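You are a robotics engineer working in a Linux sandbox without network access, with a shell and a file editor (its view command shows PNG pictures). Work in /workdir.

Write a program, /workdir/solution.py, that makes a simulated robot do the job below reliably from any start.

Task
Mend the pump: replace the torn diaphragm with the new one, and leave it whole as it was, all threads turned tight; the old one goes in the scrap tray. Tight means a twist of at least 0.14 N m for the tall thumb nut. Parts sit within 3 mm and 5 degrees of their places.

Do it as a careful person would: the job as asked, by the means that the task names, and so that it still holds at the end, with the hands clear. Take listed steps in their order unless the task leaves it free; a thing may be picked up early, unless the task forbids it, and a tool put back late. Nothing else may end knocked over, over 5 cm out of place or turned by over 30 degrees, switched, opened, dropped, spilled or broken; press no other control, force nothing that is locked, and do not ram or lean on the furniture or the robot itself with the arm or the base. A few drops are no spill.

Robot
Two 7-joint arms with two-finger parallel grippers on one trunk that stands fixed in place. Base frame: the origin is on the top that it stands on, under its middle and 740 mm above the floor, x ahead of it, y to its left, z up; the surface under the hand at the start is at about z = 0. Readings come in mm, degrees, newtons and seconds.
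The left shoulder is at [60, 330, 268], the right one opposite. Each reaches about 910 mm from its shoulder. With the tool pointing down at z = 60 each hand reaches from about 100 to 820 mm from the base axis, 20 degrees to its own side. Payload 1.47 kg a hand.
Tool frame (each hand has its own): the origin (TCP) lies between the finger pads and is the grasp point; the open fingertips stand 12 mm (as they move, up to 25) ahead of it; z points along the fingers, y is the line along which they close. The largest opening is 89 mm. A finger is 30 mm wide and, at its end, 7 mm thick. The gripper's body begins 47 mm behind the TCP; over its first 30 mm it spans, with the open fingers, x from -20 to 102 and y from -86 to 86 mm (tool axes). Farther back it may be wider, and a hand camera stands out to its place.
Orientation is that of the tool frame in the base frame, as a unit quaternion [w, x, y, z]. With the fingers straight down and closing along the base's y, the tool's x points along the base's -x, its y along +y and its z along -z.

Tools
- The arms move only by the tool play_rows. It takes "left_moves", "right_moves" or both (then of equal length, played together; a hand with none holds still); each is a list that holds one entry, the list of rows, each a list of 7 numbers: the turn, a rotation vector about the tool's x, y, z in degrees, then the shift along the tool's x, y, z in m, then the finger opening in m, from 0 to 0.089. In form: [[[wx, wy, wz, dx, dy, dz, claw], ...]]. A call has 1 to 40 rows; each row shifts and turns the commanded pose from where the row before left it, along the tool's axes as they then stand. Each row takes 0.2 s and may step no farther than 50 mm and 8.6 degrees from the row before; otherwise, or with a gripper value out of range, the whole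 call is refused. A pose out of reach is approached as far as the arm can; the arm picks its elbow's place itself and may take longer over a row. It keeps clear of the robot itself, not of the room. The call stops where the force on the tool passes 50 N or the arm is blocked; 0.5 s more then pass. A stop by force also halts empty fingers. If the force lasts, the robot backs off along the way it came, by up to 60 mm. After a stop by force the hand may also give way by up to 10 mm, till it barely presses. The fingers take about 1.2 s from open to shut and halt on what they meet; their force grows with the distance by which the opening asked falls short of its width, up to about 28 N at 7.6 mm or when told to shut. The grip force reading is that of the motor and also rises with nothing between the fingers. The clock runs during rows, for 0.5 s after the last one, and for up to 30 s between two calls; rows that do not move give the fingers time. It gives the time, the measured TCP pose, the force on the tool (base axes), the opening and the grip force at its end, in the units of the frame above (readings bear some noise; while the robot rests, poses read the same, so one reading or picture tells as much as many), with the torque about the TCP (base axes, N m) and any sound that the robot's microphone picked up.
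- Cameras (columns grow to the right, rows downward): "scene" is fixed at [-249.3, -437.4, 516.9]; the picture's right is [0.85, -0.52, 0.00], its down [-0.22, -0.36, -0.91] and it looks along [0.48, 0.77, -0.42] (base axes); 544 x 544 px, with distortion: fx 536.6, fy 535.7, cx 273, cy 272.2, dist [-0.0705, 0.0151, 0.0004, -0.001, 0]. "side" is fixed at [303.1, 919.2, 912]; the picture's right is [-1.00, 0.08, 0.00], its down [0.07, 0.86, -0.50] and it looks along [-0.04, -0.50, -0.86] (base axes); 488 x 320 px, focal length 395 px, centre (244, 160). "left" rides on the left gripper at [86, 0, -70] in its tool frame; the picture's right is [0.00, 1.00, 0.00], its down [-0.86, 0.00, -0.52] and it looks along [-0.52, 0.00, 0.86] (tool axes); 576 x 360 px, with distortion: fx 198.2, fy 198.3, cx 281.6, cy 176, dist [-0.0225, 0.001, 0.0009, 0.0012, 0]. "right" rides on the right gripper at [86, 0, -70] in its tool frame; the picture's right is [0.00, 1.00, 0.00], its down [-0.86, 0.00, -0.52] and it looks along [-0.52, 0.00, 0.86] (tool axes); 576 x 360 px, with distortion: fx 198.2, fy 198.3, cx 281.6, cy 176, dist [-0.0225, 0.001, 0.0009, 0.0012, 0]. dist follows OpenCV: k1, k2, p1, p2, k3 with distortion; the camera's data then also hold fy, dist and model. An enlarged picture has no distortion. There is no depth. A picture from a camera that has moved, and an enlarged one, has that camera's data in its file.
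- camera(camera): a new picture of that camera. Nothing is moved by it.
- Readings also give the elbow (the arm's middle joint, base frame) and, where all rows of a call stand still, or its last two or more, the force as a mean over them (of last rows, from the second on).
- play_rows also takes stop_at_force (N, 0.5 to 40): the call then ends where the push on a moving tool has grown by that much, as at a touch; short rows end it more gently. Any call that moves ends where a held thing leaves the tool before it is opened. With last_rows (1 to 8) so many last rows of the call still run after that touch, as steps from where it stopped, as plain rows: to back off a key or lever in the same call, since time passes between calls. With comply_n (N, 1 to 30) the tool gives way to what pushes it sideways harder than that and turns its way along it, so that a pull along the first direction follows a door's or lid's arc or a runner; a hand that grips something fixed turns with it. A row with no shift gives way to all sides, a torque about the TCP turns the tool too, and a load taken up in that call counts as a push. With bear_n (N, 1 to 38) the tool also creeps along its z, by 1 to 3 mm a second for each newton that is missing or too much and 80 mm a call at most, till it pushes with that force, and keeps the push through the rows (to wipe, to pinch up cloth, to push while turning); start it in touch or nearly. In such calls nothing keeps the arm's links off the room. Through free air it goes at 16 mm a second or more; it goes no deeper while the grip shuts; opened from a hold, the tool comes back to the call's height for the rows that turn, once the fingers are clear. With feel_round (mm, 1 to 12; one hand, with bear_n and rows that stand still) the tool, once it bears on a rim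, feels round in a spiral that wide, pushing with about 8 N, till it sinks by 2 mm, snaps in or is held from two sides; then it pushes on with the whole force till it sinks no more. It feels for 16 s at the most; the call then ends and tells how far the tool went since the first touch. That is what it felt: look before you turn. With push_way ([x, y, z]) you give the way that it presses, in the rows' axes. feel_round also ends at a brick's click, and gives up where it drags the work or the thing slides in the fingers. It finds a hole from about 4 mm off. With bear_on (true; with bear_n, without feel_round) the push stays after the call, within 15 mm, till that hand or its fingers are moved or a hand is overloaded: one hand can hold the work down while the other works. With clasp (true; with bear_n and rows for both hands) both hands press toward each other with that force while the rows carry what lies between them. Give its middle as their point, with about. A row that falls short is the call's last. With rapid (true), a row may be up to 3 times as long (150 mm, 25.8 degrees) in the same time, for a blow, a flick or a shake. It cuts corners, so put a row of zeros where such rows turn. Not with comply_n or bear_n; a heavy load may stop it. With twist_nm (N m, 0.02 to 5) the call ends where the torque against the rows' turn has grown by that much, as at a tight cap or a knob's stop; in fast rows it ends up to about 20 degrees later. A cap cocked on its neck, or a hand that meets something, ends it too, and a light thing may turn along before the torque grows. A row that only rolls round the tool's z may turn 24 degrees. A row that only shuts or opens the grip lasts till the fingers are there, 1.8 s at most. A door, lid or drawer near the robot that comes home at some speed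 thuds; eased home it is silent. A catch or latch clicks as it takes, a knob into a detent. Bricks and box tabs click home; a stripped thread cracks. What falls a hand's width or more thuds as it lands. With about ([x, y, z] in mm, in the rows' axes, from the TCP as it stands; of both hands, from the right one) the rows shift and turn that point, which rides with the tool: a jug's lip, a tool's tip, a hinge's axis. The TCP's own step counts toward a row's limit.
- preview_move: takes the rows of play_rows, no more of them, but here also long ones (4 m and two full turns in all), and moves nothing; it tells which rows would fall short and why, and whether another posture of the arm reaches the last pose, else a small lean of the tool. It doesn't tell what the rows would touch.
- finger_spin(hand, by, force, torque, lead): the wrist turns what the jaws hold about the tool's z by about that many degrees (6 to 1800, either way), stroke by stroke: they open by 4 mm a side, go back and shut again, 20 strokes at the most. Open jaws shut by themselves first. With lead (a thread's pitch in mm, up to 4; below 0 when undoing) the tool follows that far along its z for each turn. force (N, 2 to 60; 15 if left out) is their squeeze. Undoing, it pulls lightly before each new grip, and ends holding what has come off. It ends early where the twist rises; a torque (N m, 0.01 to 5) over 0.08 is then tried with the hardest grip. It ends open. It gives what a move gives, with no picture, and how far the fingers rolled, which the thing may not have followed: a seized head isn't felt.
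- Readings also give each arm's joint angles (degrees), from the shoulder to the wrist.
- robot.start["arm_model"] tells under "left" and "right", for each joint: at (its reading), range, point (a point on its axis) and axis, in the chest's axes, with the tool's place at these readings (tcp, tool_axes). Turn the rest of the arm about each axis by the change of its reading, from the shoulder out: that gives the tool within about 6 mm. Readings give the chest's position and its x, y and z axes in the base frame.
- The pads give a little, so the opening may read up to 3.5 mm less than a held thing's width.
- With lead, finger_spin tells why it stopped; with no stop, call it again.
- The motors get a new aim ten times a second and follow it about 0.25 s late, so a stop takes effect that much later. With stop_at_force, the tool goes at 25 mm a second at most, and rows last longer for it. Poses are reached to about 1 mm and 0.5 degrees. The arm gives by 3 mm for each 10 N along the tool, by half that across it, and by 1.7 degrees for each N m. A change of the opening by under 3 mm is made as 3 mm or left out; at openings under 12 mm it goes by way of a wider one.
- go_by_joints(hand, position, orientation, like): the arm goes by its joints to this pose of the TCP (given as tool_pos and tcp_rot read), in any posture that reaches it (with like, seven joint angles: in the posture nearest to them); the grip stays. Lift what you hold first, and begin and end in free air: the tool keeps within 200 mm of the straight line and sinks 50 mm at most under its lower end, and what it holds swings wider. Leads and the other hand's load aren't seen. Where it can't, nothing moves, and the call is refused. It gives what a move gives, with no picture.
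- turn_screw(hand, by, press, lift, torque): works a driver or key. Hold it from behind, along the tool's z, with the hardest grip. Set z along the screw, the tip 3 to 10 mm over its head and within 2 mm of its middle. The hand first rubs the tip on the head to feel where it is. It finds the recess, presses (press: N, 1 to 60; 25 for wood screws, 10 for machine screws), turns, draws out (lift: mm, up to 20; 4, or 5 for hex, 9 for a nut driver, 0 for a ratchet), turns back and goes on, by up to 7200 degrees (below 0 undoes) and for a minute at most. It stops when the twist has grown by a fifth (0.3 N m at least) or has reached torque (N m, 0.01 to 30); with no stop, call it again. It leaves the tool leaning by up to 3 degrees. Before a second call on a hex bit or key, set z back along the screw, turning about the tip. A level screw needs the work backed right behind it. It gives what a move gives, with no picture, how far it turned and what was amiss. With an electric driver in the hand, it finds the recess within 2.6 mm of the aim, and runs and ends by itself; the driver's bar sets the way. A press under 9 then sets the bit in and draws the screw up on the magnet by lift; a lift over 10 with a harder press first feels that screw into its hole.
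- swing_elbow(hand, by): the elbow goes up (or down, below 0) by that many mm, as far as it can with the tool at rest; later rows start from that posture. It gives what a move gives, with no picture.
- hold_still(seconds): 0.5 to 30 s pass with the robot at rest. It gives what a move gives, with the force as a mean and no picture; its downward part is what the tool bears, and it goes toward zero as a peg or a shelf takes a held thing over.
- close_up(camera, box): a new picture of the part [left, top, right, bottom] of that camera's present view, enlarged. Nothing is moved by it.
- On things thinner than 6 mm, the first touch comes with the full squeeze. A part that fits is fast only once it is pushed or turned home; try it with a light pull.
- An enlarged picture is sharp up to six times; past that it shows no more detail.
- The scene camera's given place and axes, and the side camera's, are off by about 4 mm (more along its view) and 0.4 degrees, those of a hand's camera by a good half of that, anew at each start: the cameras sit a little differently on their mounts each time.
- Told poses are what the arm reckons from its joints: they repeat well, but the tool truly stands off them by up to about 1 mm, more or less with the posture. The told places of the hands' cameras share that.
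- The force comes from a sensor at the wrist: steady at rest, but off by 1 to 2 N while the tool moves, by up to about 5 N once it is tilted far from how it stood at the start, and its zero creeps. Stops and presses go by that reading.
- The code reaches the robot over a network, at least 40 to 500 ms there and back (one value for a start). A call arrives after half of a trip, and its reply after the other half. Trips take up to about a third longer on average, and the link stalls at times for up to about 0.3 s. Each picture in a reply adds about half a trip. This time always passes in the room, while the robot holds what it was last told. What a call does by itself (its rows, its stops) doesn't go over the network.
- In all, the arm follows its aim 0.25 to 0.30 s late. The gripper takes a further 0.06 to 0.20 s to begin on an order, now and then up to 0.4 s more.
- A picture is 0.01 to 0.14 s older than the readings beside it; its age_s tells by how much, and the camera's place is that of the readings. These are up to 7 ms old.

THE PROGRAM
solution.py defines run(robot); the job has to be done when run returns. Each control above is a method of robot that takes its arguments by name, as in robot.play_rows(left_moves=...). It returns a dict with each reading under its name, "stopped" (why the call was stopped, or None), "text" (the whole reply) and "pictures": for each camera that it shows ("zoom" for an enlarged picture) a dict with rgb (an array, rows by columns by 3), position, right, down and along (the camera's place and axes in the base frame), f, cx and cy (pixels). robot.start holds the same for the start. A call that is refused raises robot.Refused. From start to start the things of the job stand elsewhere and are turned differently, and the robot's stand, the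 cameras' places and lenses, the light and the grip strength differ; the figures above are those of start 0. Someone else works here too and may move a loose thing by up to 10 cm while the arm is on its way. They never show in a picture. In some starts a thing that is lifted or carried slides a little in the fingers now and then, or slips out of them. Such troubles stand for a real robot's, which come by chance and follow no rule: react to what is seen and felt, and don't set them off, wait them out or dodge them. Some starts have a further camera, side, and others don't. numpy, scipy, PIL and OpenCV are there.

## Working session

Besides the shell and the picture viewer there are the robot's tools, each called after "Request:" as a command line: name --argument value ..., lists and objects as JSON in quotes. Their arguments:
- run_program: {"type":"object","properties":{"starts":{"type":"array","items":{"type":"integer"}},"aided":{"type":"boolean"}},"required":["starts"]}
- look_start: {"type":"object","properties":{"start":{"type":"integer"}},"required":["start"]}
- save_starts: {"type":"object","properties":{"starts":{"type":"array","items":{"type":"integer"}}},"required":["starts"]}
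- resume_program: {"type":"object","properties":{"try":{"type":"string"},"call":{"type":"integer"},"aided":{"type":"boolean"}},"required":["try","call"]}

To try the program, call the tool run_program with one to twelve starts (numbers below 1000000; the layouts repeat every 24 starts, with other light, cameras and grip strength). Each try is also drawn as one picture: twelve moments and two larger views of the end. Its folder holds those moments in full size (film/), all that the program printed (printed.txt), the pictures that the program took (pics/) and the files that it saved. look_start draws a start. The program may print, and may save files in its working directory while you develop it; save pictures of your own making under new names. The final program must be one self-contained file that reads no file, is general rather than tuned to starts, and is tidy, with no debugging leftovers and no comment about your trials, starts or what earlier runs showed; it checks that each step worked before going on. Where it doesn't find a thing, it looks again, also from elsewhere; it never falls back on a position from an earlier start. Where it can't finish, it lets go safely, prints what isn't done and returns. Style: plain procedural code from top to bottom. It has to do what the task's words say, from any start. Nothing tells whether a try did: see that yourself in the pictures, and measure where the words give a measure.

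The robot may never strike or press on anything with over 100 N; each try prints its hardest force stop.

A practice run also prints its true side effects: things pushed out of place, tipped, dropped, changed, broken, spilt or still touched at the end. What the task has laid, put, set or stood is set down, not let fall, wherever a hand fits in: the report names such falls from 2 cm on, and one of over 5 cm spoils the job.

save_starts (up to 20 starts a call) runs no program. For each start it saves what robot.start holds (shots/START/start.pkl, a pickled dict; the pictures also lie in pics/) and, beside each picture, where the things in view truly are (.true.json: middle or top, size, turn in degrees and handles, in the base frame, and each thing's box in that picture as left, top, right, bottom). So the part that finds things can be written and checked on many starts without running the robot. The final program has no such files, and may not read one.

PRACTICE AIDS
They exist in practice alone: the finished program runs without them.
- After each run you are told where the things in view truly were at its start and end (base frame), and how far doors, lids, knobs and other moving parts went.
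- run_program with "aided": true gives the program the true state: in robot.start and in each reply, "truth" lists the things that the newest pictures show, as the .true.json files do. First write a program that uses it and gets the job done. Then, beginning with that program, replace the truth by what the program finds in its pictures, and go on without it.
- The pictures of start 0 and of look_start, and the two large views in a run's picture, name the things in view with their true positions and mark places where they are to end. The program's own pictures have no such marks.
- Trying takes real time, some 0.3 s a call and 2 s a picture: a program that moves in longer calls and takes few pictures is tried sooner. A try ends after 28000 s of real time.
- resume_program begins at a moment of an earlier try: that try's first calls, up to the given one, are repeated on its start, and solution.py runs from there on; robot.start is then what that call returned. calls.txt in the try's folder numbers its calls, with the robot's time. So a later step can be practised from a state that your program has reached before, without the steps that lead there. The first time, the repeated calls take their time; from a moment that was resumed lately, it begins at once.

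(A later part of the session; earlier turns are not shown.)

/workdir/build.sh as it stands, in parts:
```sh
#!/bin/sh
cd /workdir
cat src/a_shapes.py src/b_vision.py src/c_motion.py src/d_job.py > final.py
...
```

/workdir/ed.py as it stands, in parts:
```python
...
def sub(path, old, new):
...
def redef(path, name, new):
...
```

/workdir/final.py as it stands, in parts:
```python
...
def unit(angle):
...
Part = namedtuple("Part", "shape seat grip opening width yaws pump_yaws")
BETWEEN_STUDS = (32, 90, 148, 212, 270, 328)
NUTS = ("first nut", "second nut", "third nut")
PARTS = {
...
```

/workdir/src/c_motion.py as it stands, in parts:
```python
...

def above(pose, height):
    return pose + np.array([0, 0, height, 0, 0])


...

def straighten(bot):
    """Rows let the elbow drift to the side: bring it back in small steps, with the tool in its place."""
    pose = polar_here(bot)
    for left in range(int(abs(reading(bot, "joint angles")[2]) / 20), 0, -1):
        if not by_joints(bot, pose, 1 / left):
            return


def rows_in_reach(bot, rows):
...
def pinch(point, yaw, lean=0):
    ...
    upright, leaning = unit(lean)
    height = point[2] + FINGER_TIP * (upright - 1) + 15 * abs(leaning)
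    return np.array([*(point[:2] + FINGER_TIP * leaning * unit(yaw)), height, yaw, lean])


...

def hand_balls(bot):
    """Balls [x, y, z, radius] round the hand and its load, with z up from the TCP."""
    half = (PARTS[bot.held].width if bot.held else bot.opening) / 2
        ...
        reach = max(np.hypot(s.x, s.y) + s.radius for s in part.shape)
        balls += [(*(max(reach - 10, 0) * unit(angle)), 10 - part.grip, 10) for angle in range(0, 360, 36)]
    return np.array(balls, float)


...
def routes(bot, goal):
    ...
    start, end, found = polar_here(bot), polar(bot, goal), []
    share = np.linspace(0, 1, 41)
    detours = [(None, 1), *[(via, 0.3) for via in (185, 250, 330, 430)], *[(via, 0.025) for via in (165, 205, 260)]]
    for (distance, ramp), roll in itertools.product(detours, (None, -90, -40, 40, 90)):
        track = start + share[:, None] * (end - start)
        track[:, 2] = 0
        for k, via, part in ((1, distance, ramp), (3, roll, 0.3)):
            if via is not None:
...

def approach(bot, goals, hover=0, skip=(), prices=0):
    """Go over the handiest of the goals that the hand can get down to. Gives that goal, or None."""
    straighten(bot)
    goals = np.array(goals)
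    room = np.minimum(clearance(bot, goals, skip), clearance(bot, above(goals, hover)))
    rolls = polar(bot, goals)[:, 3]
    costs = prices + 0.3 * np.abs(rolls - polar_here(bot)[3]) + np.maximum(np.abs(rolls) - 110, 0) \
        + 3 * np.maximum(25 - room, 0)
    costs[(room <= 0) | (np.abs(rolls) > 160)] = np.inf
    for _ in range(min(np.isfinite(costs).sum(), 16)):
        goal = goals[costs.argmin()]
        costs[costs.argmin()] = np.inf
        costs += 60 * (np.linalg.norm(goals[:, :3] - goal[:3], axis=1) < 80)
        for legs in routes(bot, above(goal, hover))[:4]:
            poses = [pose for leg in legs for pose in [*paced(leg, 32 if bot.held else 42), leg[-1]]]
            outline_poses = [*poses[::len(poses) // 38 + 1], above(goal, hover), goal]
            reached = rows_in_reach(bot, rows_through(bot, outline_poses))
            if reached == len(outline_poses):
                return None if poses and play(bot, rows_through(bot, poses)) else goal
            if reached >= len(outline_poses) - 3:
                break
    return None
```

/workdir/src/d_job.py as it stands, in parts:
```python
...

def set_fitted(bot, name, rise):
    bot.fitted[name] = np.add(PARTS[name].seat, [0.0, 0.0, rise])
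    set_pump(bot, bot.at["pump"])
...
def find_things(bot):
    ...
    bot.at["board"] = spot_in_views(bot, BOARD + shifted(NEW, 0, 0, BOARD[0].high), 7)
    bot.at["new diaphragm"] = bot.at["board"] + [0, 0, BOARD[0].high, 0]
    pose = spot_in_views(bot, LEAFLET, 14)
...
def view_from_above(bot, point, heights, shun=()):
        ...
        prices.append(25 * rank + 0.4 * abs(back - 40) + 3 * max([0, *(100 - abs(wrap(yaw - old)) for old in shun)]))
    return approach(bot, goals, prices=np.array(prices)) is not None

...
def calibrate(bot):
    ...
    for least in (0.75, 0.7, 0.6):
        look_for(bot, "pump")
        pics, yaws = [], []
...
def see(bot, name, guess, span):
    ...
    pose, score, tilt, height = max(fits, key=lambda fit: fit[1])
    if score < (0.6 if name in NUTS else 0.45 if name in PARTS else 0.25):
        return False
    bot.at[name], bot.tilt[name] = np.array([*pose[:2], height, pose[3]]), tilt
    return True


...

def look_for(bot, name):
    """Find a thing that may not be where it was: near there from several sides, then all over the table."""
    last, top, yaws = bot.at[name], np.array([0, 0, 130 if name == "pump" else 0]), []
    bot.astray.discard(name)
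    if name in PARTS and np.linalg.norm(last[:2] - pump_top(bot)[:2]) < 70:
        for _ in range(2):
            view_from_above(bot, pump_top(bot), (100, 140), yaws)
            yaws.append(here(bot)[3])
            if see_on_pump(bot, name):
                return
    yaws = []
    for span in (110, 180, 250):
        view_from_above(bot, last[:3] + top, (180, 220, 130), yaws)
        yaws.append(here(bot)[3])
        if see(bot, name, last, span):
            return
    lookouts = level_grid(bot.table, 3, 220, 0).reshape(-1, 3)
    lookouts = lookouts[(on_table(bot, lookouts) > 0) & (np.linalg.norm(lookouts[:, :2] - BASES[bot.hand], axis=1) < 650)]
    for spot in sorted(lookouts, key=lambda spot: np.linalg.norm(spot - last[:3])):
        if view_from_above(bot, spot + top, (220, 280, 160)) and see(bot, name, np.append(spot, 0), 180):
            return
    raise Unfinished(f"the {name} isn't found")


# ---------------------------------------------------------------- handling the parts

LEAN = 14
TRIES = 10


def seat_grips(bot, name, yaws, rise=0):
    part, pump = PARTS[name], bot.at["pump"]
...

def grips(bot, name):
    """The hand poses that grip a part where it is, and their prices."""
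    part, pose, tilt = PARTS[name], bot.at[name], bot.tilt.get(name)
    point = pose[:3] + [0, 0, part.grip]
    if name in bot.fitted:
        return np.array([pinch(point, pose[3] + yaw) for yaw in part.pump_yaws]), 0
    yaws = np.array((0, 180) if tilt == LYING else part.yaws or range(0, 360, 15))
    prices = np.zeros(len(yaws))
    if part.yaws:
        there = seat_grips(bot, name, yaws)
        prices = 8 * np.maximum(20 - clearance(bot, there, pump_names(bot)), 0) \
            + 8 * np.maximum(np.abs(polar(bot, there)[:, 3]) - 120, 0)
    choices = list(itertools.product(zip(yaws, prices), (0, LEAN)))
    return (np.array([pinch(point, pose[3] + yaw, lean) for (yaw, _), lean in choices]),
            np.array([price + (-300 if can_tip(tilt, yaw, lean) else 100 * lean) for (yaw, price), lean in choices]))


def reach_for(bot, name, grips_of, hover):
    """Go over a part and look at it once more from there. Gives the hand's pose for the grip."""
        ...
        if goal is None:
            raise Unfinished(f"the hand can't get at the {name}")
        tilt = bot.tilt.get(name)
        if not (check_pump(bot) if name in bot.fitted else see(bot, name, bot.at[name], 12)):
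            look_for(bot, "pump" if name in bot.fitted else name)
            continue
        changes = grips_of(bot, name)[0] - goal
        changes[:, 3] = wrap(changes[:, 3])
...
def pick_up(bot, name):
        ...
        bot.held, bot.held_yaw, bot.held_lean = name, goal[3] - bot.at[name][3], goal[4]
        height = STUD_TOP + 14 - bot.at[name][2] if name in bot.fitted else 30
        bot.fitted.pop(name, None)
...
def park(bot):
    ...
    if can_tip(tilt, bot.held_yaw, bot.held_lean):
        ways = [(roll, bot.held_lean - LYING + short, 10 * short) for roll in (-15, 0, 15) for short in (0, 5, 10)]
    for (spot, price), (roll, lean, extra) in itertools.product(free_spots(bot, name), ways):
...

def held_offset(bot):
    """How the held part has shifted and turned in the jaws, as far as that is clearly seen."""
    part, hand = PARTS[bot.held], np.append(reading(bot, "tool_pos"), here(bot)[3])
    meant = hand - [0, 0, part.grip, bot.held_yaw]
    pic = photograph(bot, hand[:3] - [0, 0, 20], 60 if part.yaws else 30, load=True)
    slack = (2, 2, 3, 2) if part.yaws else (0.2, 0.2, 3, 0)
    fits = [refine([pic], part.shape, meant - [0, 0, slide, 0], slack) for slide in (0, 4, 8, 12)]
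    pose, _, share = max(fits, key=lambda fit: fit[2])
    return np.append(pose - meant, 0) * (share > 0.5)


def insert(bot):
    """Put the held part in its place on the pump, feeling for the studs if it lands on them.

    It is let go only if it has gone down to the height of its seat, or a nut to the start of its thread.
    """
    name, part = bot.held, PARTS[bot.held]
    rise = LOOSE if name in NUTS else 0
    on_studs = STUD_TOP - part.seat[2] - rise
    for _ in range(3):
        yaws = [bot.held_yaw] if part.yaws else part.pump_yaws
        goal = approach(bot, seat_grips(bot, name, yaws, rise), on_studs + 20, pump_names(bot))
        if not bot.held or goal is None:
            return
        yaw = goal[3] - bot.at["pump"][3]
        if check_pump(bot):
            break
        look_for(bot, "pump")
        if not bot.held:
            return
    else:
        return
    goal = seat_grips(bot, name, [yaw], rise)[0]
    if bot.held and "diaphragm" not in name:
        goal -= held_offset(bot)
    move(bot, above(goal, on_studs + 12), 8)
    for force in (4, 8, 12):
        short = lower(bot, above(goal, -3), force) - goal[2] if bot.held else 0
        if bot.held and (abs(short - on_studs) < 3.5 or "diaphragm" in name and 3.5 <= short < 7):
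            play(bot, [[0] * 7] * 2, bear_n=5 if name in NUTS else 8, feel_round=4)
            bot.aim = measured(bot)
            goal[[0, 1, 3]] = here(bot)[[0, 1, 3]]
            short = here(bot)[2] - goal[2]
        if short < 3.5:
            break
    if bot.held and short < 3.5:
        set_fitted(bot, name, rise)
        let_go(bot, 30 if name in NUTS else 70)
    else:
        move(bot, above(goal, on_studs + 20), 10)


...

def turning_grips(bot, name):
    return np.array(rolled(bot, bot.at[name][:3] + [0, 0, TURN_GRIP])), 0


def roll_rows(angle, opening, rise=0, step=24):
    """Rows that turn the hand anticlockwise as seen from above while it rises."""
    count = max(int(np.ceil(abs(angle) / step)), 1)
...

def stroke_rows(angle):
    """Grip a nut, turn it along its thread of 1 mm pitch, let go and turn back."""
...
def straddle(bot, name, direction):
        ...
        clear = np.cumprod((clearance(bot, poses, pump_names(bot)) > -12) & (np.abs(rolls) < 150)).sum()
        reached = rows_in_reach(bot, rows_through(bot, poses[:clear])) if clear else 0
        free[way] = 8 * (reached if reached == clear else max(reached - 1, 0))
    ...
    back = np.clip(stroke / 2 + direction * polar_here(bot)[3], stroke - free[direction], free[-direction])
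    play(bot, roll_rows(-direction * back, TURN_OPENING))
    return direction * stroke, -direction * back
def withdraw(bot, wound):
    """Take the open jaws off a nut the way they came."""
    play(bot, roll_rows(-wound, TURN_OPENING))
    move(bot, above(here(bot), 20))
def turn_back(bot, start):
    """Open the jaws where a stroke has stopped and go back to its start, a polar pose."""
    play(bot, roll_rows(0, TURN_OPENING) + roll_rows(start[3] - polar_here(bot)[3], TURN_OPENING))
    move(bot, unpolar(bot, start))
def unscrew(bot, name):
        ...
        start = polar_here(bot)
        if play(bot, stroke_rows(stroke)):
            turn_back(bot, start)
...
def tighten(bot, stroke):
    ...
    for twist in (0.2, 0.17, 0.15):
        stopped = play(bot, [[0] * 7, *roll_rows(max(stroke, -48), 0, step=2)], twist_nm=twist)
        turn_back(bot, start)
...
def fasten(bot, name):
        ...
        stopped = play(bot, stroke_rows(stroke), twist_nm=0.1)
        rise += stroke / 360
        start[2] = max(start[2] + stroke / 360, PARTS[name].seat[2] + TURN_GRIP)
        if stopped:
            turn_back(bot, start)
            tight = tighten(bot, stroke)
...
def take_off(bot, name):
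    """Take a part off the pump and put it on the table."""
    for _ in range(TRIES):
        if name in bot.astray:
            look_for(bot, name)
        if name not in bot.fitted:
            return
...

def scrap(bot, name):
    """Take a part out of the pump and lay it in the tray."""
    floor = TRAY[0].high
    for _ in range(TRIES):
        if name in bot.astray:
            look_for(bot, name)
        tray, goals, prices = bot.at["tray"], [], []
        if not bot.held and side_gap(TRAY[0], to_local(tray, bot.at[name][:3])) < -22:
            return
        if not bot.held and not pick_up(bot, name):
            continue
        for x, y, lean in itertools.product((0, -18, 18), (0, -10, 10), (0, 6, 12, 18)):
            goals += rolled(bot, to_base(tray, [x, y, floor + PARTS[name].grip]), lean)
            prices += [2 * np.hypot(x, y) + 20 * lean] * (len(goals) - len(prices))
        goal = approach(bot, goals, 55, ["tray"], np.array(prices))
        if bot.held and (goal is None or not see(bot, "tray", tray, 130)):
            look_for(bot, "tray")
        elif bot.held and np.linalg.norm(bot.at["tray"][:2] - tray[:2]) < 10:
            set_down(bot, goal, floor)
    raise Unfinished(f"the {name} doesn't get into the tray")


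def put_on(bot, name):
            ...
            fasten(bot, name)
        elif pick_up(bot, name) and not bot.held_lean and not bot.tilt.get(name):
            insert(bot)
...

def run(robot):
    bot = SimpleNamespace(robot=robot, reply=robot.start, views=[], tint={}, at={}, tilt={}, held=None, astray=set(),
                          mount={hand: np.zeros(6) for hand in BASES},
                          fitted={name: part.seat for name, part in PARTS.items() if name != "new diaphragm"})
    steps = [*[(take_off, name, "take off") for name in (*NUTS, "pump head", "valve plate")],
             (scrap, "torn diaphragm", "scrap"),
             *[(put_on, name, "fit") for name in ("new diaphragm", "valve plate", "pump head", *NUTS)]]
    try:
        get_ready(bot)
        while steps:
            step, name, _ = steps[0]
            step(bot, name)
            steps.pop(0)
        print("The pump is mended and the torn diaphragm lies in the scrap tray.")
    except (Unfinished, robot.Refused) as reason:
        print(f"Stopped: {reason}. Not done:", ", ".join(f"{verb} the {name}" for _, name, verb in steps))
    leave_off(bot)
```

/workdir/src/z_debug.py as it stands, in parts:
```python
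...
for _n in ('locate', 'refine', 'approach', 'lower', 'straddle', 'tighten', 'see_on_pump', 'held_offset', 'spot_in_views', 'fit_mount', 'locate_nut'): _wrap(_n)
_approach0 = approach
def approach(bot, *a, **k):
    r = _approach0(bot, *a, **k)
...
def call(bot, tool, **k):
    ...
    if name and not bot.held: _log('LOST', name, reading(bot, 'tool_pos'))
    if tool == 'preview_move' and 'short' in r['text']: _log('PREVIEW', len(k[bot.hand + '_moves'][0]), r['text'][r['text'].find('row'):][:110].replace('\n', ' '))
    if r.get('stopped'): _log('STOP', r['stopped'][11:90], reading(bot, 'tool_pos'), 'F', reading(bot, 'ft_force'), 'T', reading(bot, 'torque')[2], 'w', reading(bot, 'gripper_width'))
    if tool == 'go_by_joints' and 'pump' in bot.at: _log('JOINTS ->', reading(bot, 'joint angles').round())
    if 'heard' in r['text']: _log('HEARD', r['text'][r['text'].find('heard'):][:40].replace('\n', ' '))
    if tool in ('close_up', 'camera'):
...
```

```bash
cd /workdir && python3 - <<'EOF'
exec(open('/workdir/ed.py').read())
sub(A,'BETWEEN_STUDS = (32, 90, 148, 212, 270, 328)\n','TOWARD_STUDS = (90, 212, 328)\nBETWEEN_STUDS = (*TOWARD_STUDS, 270, 32, 148)\n')
redef(C,'straighten','''
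def straighten(bot):
    """Rows let the elbow drift to the side: bring it back in small steps, with the tool in its place."""
    pose, drift = polar_here(bot), abs(reading(bot, "joint angles")[2])
    for left in range(int(drift / 20) + (drift > 20), 0, -1):
        if not by_joints(bot, pose, 1 / left):
            return
''')
redef(C,'rows_in_reach','''
def in_reach(bot, poses):
    """How many of the poses the arm gets through from its posture, and whether any posture reaches the last."""
    picks = np.unique(np.linspace(0, len(poses) - 1, 40).round().astype(int))
    text = call(bot, "preview_move", **{f"{bot.hand}_moves": [rows_through(bot, np.array(poses)[picks])]})["text"]
    short = re.search(r"short.*?row (\\d+)", text, re.S)
    return np.append(0, picks + 1)[int(short[1]) - 1] if short else len(poses), "no clear posture" not in text
''')
sub(C,"FINGER_TIP * (upright - 1) + 15 * abs(leaning)","FINGER_TIP * (upright - 1) + 10 * abs(leaning)")
sub(C,'''        balls += [(*(max(reach - 10, 0) * unit(angle)), 10 - part.grip, 10) for angle in range(0, 360, 36)]
''','''        balls += [(*((reach - 10) * unit(angle)), 10 - depth, 10) for angle in range(0, 360, 36 if reach > 15 else 360)
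                  for depth in (part.grip, part.grip + most_slide(part))]
''')
sub(C,'''def hand_balls(bot):
    """Balls [x, y, z, radius] round the hand and its load, with z up from the TCP."""''','''def most_slide(part):
    """How far a part can slide down in the jaws before they lose it."""
    return part.shape[-1].high + FINGER_TIP - part.grip


def hand_balls(bot):
    """Balls [x, y, z, radius] round the hand and its load, wherever that may have slid, with z up from the TCP."""''')
redef(C,'clearance','''
def forearm(bot, poses):
    """Points from the elbow to the wrist of an arm in one upright plane, and whether its joints allow that."""
    flange = poses[..., :2] + 247 * unit(poses[..., 4])[..., 1:] * unit(poses[..., 3]) - BASES[bot.hand]
    tilt = poses[..., 4] * unit(poses[..., 3] - bearing(flange))[..., 0]
    wrist = np.stack([np.linalg.norm(flange, axis=-1), poses[..., 2] + 247 * unit(poses[..., 4])[..., 0] - 268], -1) \\
        - 76 * unit(-tilt)
    stretch = np.linalg.norm(wrist, axis=-1)
    elbow = 298 * unit(bearing(wrist) + np.degrees(np.arccos(np.clip(
        (stretch ** 2 + 298 ** 2 - 351 ** 2) / (2 * 298 * stretch), -1, 1))))
    arm = elbow[..., None, :] + np.linspace(0, 1, 6)[:, None] * (wrist - elbow)[..., None, :]
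    points = np.concatenate([BASES[bot.hand] + arm[..., :1] * unit(bearing(flange))[..., None, :], arm[..., 1:] + 268], -1)
    return points, (139 < stretch) & (stretch < 635) & (bearing(wrist - elbow) + tilt > -168)


def clearance(bot, poses, skip=()):
    """The least room that the hand, its load and the forearm have at each pose; below zero where out of reach."""
    x, y, z, radii = hand_balls(bot).T
    (cos, sin), (upright, leaning) = (np.moveaxis(unit(poses[..., k, None]), -1, 0) for k in (3, 4))
    x, z = x * upright + z * leaning, z * upright - x * leaning
    centres = poses[..., None, :3] + np.stack([x * cos - y * sin, x * sin + y * cos, z], -1)
    arm, allowed = forearm(bot, poses)
    other = "right" if bot.hand == "left" else "left"
    *at, height = bot.reply[f"{other}_tool_pos"]
    idle = [disc(70, 150, 1000, None, BASES[other]), disc(100, height - 20, 1000, None, at)]
    room = np.minimum((gap(TRUNK + idle, centres) - radii).min(-1), gap(TRUNK[:-4] + idle, arm).min(-1) - 45)
    centres, radii = np.concatenate([centres, arm[..., 3:, :]], -2), np.append(radii, [55, 55, 60])
    room = np.minimum(room, (centres[..., 2] - radii)[..., radii > 20].min(-1))
    for name, pose in bot.at.items():
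        if name not in skip and name != bot.held:
            room = np.minimum(room, (gap(SHAPES[name], to_local(pose, centres)) - radii).min(-1) - 5)
    return np.where(allowed, room, -100)
''')
sub(C,'''    share = np.linspace(0, 1, 41)
''','''    share = np.array([0, *np.linspace(0, 1, 41), 1])
''')
sub(C,'''        track[:, 2] = 0
''','''        track[:, 2], track[1:-1, 4] = 0, max(start[4], end[4])
''')
redef(C,'approach','''
def approach(bot, goals, hover=0, skip=(), prices=0):
    """Go over the handiest of the goals that the hand can get down to. Gives that goal, or None.

    Where the arm's posture would stop it on the way, it goes most of that way, is straightened, and goes on.
    """
    goals = np.array(goals)
    room = np.minimum(clearance(bot, goals, skip), clearance(bot, above(goals, hover)))
    rolls = polar(bot, goals)[:, 3]
    costs = prices + 0.3 * np.abs(rolls - polar_here(bot)[3]) + np.maximum(np.abs(rolls) - 110, 0) \\
        + 3 * np.maximum(25 - room, 0)
    costs[(room <= 0) | (np.abs(rolls) > 160)] = np.inf
    load, fails = bot.held, np.zeros(len(goals))
    straighten(bot)
    while fails.sum() < 48 and costs.min() < np.inf and bot.held == load:
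        best = costs.argmin()
        for legs in routes(bot, above(goals[best], hover))[:4]:
            poses = [pose for leg in legs for pose in [*paced(leg, 32 if load else 42), leg[-1]]]
            reached, reachable = in_reach(bot, [*poses, above(goals[best], hover), goals[best]])
            if reached == len(poses) + 2:
                return None if play(bot, rows_through(bot, poses)) else goals[best]
            if not reachable or reached > 6:
                break
        else:
            reachable = False
        fails[best] += 1 if reachable else 3
        if reachable:
            if play(bot, rows_through(bot, poses[:reached - 3])):
                return None
            straighten(bot)
        if fails[best] >= 3:
            costs[best] = np.inf
            costs += 60 * (np.linalg.norm(goals[:, :3] - goals[best, :3], axis=1) < 80)
    return None
''')
sub(D,"LEAN = 14\n","LEAN = 12\n")
redef(D,'seat_grips','''
def seat_lean(bot, name):
    """The hand's lean at a part's seat: outward where that lies close under the arm's shoulder."""
    point = to_base(bot.at["pump"], np.add(PARTS[name].seat, [0, 0, PARTS[name].grip - 10]))
    cramped = np.linalg.norm(point[:2] - BASES[bot.hand]) < 148 or not forearm(bot, pinch(point + [0, 0, 5], 0))[1]
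    return LEAN * cramped


def pump_grips(bot, name, seat, yaws=None):
    """Hand poses that hold a part at a place on the pump; if no yaws against the pump are given, at all that fit."""
    part, pump, lean = PARTS[name], bot.at["pump"], seat_lean(bot, name)
    if yaws is None:
        yaws = TOWARD_STUDS if lean and "diaphragm" in name else part.pump_yaws
    return np.array([pinch(to_base(pump, np.add(seat, [0, 0, part.grip])), pump[3] + yaw, lean) for yaw in yaws])


def outward_prices(bot, goals):
    """A leaning hand does best with the wrist outermost."""
    return 2 * np.abs(polar(bot, goals)[:, 3]) * (goals[:, 4] > 0)
''')
sub(D,"PARTS[name].grip - 10]))","PARTS[name].grip - 5]))")
sub(D,"pinch(point + [0, 0, 5], 0))[1]","pinch(point, 0))[1]")
redef(D,'grips','''
def grips(bot, name):
    """The hand poses that grip a part where it is, and their prices: best are those that suit its seat too."""
    part, pose, tilt = PARTS[name], bot.at[name], bot.tilt.get(name)
    if name in bot.fitted:
        goals = pump_grips(bot, name, bot.fitted[name])
        return goals, outward_prices(bot, goals)
    yaws = np.array((0, 180) if tilt == LYING else part.yaws or range(0, 360, 15))
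    prices = np.zeros(len(yaws))
    if part.yaws:
        there = pump_grips(bot, name, part.seat, yaws)
        prices = 8 * np.maximum(20 - clearance(bot, there, pump_names(bot)), 0) \\
            + 8 * np.maximum(np.abs(polar(bot, there)[:, 3]) - 120, 0)
    choices = list(itertools.product(zip(yaws, prices), (0, LEAN)))
    goals = np.array([pinch(pose[:3] + [0, 0, part.grip], pose[3] + yaw, lean) for (yaw, _), lean in choices])
    return goals, np.array([price - 2000 * can_tip(tilt, yaw, lean) + 1000 * (lean != seat_lean(bot, name))
                            for (yaw, price), lean in choices])
''')
sub(D,'''            raise Unfinished(f"the hand can't get at the {name}")
        tilt = bot.tilt.get(name)
        if not (check_pump(bot) if name in bot.fitted else see(bot, name, bot.at[name], 12)):
            look_for(bot, "pump" if name in bot.fitted else name)
''','''            raise Unfinished(f"the hand can't get at the {name}")
        straighten(bot)
        tilt = bot.tilt.get(name)
        if not (check_pump(bot) if name in bot.fitted else see(bot, name, bot.at[name], 12)):
            find(bot, "pump" if name in bot.fitted else name)
''')
sub(D,"height = STUD_TOP + 14 - bot.at[name][2] if name in bot.fitted else 30","height = STUD_TOP + 8 + most_slide(part) - bot.at[name][2] if name in bot.fitted else 30")
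sub(D,"ways = [(roll, bot.held_lean - LYING + short, 10 * short) for roll in (-15, 0, 15) for short in (0, 5, 10)]","ways = [(0, bot.held_lean - LYING + short, 10 * short) for short in (0, 5, 10)]")
redef(D,'held_offset','''
def held_offset(bot):
    """How the held part has shifted and turned in the jaws, as far as that is clearly seen."""
    part, place, yaw = PARTS[bot.held], reading(bot, "tool_pos"), here(bot)[3]
    meant = np.append(place - pinch(np.array([0, 0, part.grip]), yaw, bot.held_lean)[:3], yaw - bot.held_yaw)
    pic = photograph(bot, place - [0, 0, 20], 60 if part.yaws else 30, load=True)
    slack = (2, 2, 3, 2) if part.yaws else (0.2, 0.2, 3, 0)
    fits = [refine([pic], part.shape, meant - [0, 0, slide, 0], slack) for slide in np.arange(0, most_slide(part), 4)]
    pose, _, share = max(fits, key=lambda fit: fit[2])
    return np.append(pose - meant, 0) * (share > 0.5)
''')
redef(D,'insert','''
def insert(bot):
    """Put the held part in its place on the pump, feeling for the studs if it lands on them.

    It is let go only if it has gone down to the height of its seat, or a nut to the start of its thread.
    """
    name, part = bot.held, PARTS[bot.held]
    rise = LOOSE if name in NUTS else 0
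    seat = np.add(part.seat, [0, 0, rise])
    on_studs = STUD_TOP - seat[2]
    hover = on_studs + most_slide(part) + 9
    for _ in range(3):
        goals = pump_grips(bot, name, seat, [bot.held_yaw] if part.yaws else None)
        goal = approach(bot, goals, hover, pump_names(bot), outward_prices(bot, goals))
        if not bot.held or goal is None:
            return
        yaw = goal[3] - bot.at["pump"][3]
        if check_pump(bot):
            break
        find(bot, "pump")
    else:
        return
    goal = pump_grips(bot, name, seat, [yaw])[0]
    if bot.held and "diaphragm" not in name:
        goal -= held_offset(bot)
    move(bot, above(goal, on_studs + 12), 8)
    for force in (4, 8, 12):
        short = lower(bot, above(goal, -3), force) - goal[2] if bot.held else 0
        if bot.held and (abs(short - on_studs) < 3.5 or "diaphragm" in name and 3.5 <= short < 7):
            play(bot, [[0] * 7] * 2, bear_n=5 if name in NUTS else 8, feel_round=4, push_way=downward(bot).tolist())
            bot.aim = measured(bot)
            goal[[0, 1, 3]] = here(bot)[[0, 1, 3]]
            short = here(bot)[2] - goal[2]
        if short < 3.5:
            break
    if bot.held and short < 3.5:
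        set_fitted(bot, name, rise)
        let_go(bot, 30 if name in NUTS else 70)
    else:
        move(bot, above(goal, hover), 10)
''')
sub(C,'''def above(pose, height):''','''def downward(bot):
    """Straight down in the tool's axes, taking the hand's lean to the nearest step of 4 degrees."""
    upright, leaning = unit(4 * np.round(here(bot)[4] / 4))
    return np.array([leaning, 0, upright])


def above(pose, height):''')
redef(D,'turning_grips','''
def turning_grips(bot, name):
    point = bot.at[name][:3] + [0, 0, TURN_GRIP]
    goals = np.array(rolled(bot, point)) + [0, 0, 0, 0, seat_lean(bot, name)]
    return goals, outward_prices(bot, goals)
''')
redef(D,'roll_rows','''
def roll_rows(bot, angle, opening, rise=0, step=24):
    """Rows that turn the hand about the upright, anticlockwise as seen from above, while it rises."""
    up = -downward(bot)
    count = max(int(np.ceil(abs(angle) / (min(step, 8) if up[0] else step))), 1)
    totals = np.linspace(0, 1, count + 1)[:, None] * np.append(angle * up, rise * up)
    return [[*row, opening / 1000] for row in (np.diff(totals.round(1), axis=0) / np.repeat([1, 1000], 3)).tolist()]
''')
redef(D,'stroke_rows','''
def stroke_rows(bot, angle):
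    """Grip a nut, turn it along its thread of 1 mm pitch, let go and turn back."""
    return roll_rows(bot, 0, 0) + roll_rows(bot, angle, 0, angle / 360) \\
        + roll_rows(bot, 0, TURN_OPENING) + roll_rows(bot, -angle, TURN_OPENING)
''')
s=open(D).read()
s=s.replace("reached = rows_in_reach(bot, rows_through(bot, poses[:clear])) if clear else 0","reached = in_reach(bot, poses[:clear])[0] if clear else 0")
s=s.replace("roll_rows(-direction","roll_rows(bot, -direction").replace("roll_rows(-wound","roll_rows(bot, -wound").replace("roll_rows(0, TURN_OPENING) + roll_rows(start","roll_rows(bot, 0, TURN_OPENING) + roll_rows(bot, start").replace("stroke_rows(stroke)","stroke_rows(bot, stroke)").replace("[[0] * 7, *roll_rows(max(stroke, -48), 0, step=2)]","roll_rows(bot, 0, 0) + roll_rows(bot, max(stroke, -48), 0, step=2)")
open(D,'w').write(s)
redef(D,'unscrew','''
def make_stroke(bot, start, angle, **options):
    """Make a stroke from a polar pose, which then follows the thread. Gives the reason if it was stopped."""
    stopped = play(bot, stroke_rows(bot, angle), **options)
    start[2] = max(start[2] + angle / 360, PARTS[NUTS[0]].seat[2] + TURN_GRIP)
    if stopped:
        turn_back(bot, start)
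    elif np.linalg.norm(bot.aim[0] - unpolar(bot, start)[:3]) > 0.3:
        move(bot, unpolar(bot, start))
    return stopped


def unscrew(bot, name):
    """Turn a nut back till it should sit loose on its stud."""
    stroke, wound = straddle(bot, name, 1)
    start = polar_here(bot)
    for _ in range(int(np.ceil(360 * (LOOSE + 0.6 - off_seat(bot, name)) / stroke))):
        make_stroke(bot, start, stroke)
    withdraw(bot, wound)
    set_fitted(bot, name, LOOSE)
''')
sub(D,'''        stopped = play(bot, stroke_rows(bot, stroke), twist_nm=0.1)
        rise += stroke / 360
        start[2] = max(start[2] + stroke / 360, PARTS[name].seat[2] + TURN_GRIP)
        if stopped:
            turn_back(bot, start)
            tight = tighten(bot, stroke)
        elif abs(here(bot)[2] - start[2]) > 0.3:
            move(bot, unpolar(bot, start))
''','''        rise += stroke / 360
        if make_stroke(bot, start, stroke, twist_nm=0.1):
            tight = tighten(bot, stroke)
''')
redef(D,'look_for','''
def look_for(bot, name):
    """Look for a thing that may not be where it was: near there from several sides, then all over the table."""
    last, top, yaws = bot.at[name], np.array([0, 0, 130 if name == "pump" else 0]), []
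    if name in PARTS and np.linalg.norm(last[:2] - pump_top(bot)[:2]) < 150:
        find(bot, "pump")
        for _ in range(2):
            view_from_above(bot, pump_top(bot), (100, 140), yaws)
            yaws.append(here(bot)[3])
            if see_on_pump(bot, name):
                return True
    yaws = []
    for span in (110, 180, 250):
        view_from_above(bot, last[:3] + top, (180, 220, 130), yaws)
        yaws.append(here(bot)[3])
        if see(bot, name, last, span):
            return True
    lookouts = level_grid(bot.table, 3, 220, 0).reshape(-1, 3)
    lookouts = lookouts[(on_table(bot, lookouts) > 0) & (np.linalg.norm(lookouts[:, :2] - BASES[bot.hand], axis=1) < 650)]
    return any(view_from_above(bot, spot + top, (220, 280, 160)) and see(bot, name, np.append(spot, 0), 180)
               for spot in sorted(lookouts, key=lambda spot: np.linalg.norm(spot - last[:3])))


def find(bot, name):
    if not look_for(bot, name):
        raise Unfinished(f"the {name} isn't found")
    bot.astray.discard(name)
''')
s=open(D).read()
for a in ('"pump"','"new diaphragm"','"tray"'): s=s.replace(f'    look_for(bot, {a})\n',f'    find(bot, {a})\n')
s=s.replace("            look_for(bot, name)\n","            find(bot, name)\n")
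s=s.replace("(0.6 if name in NUTS","(0.66 if name in NUTS")
open(D,'w').write(s)
sub(D,'''    """Take a part off the pump and put it on the table."""
    for _ in range(TRIES):
        if name in bot.astray:
            find(bot, name)
''','''    """Take a part off the pump and put it on the table. A nut that isn't found is looked for again when it is needed."""
    for _ in range(TRIES):
        if name in bot.astray and name in NUTS and not look_for(bot, name):
            return
        if name in bot.astray:
            find(bot, name)
''')
sub(D,'''    if not look_for(bot, name):
        raise Unfinished(f"the {name} isn't found")
    bot.astray.discard(name)
''','''    if not look_for(bot, name):
        raise Unfinished(f"the {name} isn't found")
''')
sub(D,'''    bot.at[name], bot.tilt[name] = np.array([*pose[:2], height, pose[3]]), tilt
''','''    bot.at[name], bot.tilt[name] = np.array([*pose[:2], height, pose[3]]), tilt
    bot.astray.discard(name)
''')
sub(D,'''    set_fitted(bot, name, rise)
    if np.linalg.norm(pose[:2]''','''    bot.astray.discard(name)
    set_fitted(bot, name, rise)
    if np.linalg.norm(pose[:2]''')
redef(D,'scrap','''
def scrap(bot, name):
    """Take a part out of the pump and lay it in the tray."""
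    floor = TRAY[0].high
    for _ in range(TRIES):
        if name in bot.astray:
            find(bot, name)
        if not bot.held and not pick_up(bot, name):
            continue
        tray, goals, prices = bot.at["tray"], [], []
        for x, y, lean in itertools.product((0, -18, 18), (0, -10, 10), (0, 6, 12, 18)):
            goals += rolled(bot, to_base(tray, [x, y, floor + PARTS[name].grip]), lean)
            prices += [2 * np.hypot(x, y) + 20 * abs(lean - bot.held_lean)] * (len(goals) - len(prices))
        goal = approach(bot, goals, 55, ["tray"], np.array(prices))
        if bot.held and (goal is None or not see(bot, "tray", tray, 130)):
            find(bot, "tray")
        elif bot.held and np.linalg.norm(bot.at["tray"][:2] - tray[:2]) < 10:
            set_down(bot, goal, floor)
            if name not in bot.astray:
                return
    raise Unfinished(f"the {name} doesn't get into the tray")
''')
sub(D,"elif pick_up(bot, name) and not bot.held_lean and not bot.tilt.get(name):","elif pick_up(bot, name) and bot.held_lean == seat_lean(bot, name) and not bot.tilt.get(name):")
redef(D,'run','''
def run(robot):
    bot = SimpleNamespace(robot=robot, reply=robot.start, views=[], tint={}, at={}, tilt={}, held=None, astray=set(),
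                          mount={hand: np.zeros(6) for hand in BASES},
                          fitted={name: part.seat for name, part in PARTS.items() if name != "new diaphragm"})
    steps = [*[(take_off, name, "take off") for name in (*NUTS, "pump head", "valve plate")],
             (scrap, "torn diaphragm", "scrap"),
             *[(put_on, name, "fit") for name in ("new diaphragm", "valve plate", "pump head", *NUTS)]]
    can_wait = [(put_on, name) for name in NUTS]
    try:
        get_ready(bot)
        while steps:
            step, name, _ = steps[0]
            try:
                step(bot, name)
            except Unfinished:
                if bot.held or (step, name) not in can_wait:
                    raise
                can_wait.remove((step, name))
                steps.append(steps[0])
            steps.pop(0)
        print("The pump is mended and the torn diaphragm lies in the scrap tray.")
    except (Unfinished, robot.Refused) as reason:
        print(f"Stopped: {reason}. Not done:", ", ".join(f"{verb} the {name}" for _, name, verb in steps))
    leave_off(bot)
''')
sub(Z,"    if tool == 'go_by_joints' and 'pump' in bot.at: _log('JOINTS ->', reading(bot, 'joint angles').round())\n","")
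sub(Z,"_approach0 = approach\n","""_straighten0 = straighten
def straighten(bot):
    a = reading(bot, 'joint angles')[2]; _straighten0(bot)
    if abs(a) > 20: _log('STRAIGHT', round(a), '->', reading(bot, 'joint angles').round())
_approach0 = approach
""")
sub(Z,"r['text'][r['text'].find('row'):][:110]","re.sub(r'(, \\d+)+ ', '.. ', r['text'][r['text'].find('row'):])[:150]")
EOF
./build.sh; grep -h "PREVIEW" runs/0[12]*/log.txt | grep -o "degrees; .*" | cut -c1-60 | sort | uniq -c | sort -rn | head -5; grep -h -m3 "no clear\|another post" runs/020_start20/calls.txt | head -3 | cut -c1-300; grep -n "look_for(" src/d_job.py
```

```text
1427 final.py
     98 degrees; another posture of the ar
     66 degrees; another posture 
     30 degrees; another posture of the
     29 degrees; no clear posture reache
     27 degrees; another posture of the 
194:def look_for(bot, name):
217:    if not look_for(bot, name):
560:        if name in bot.astray and name in NUTS and not look_for(bot, name):
```

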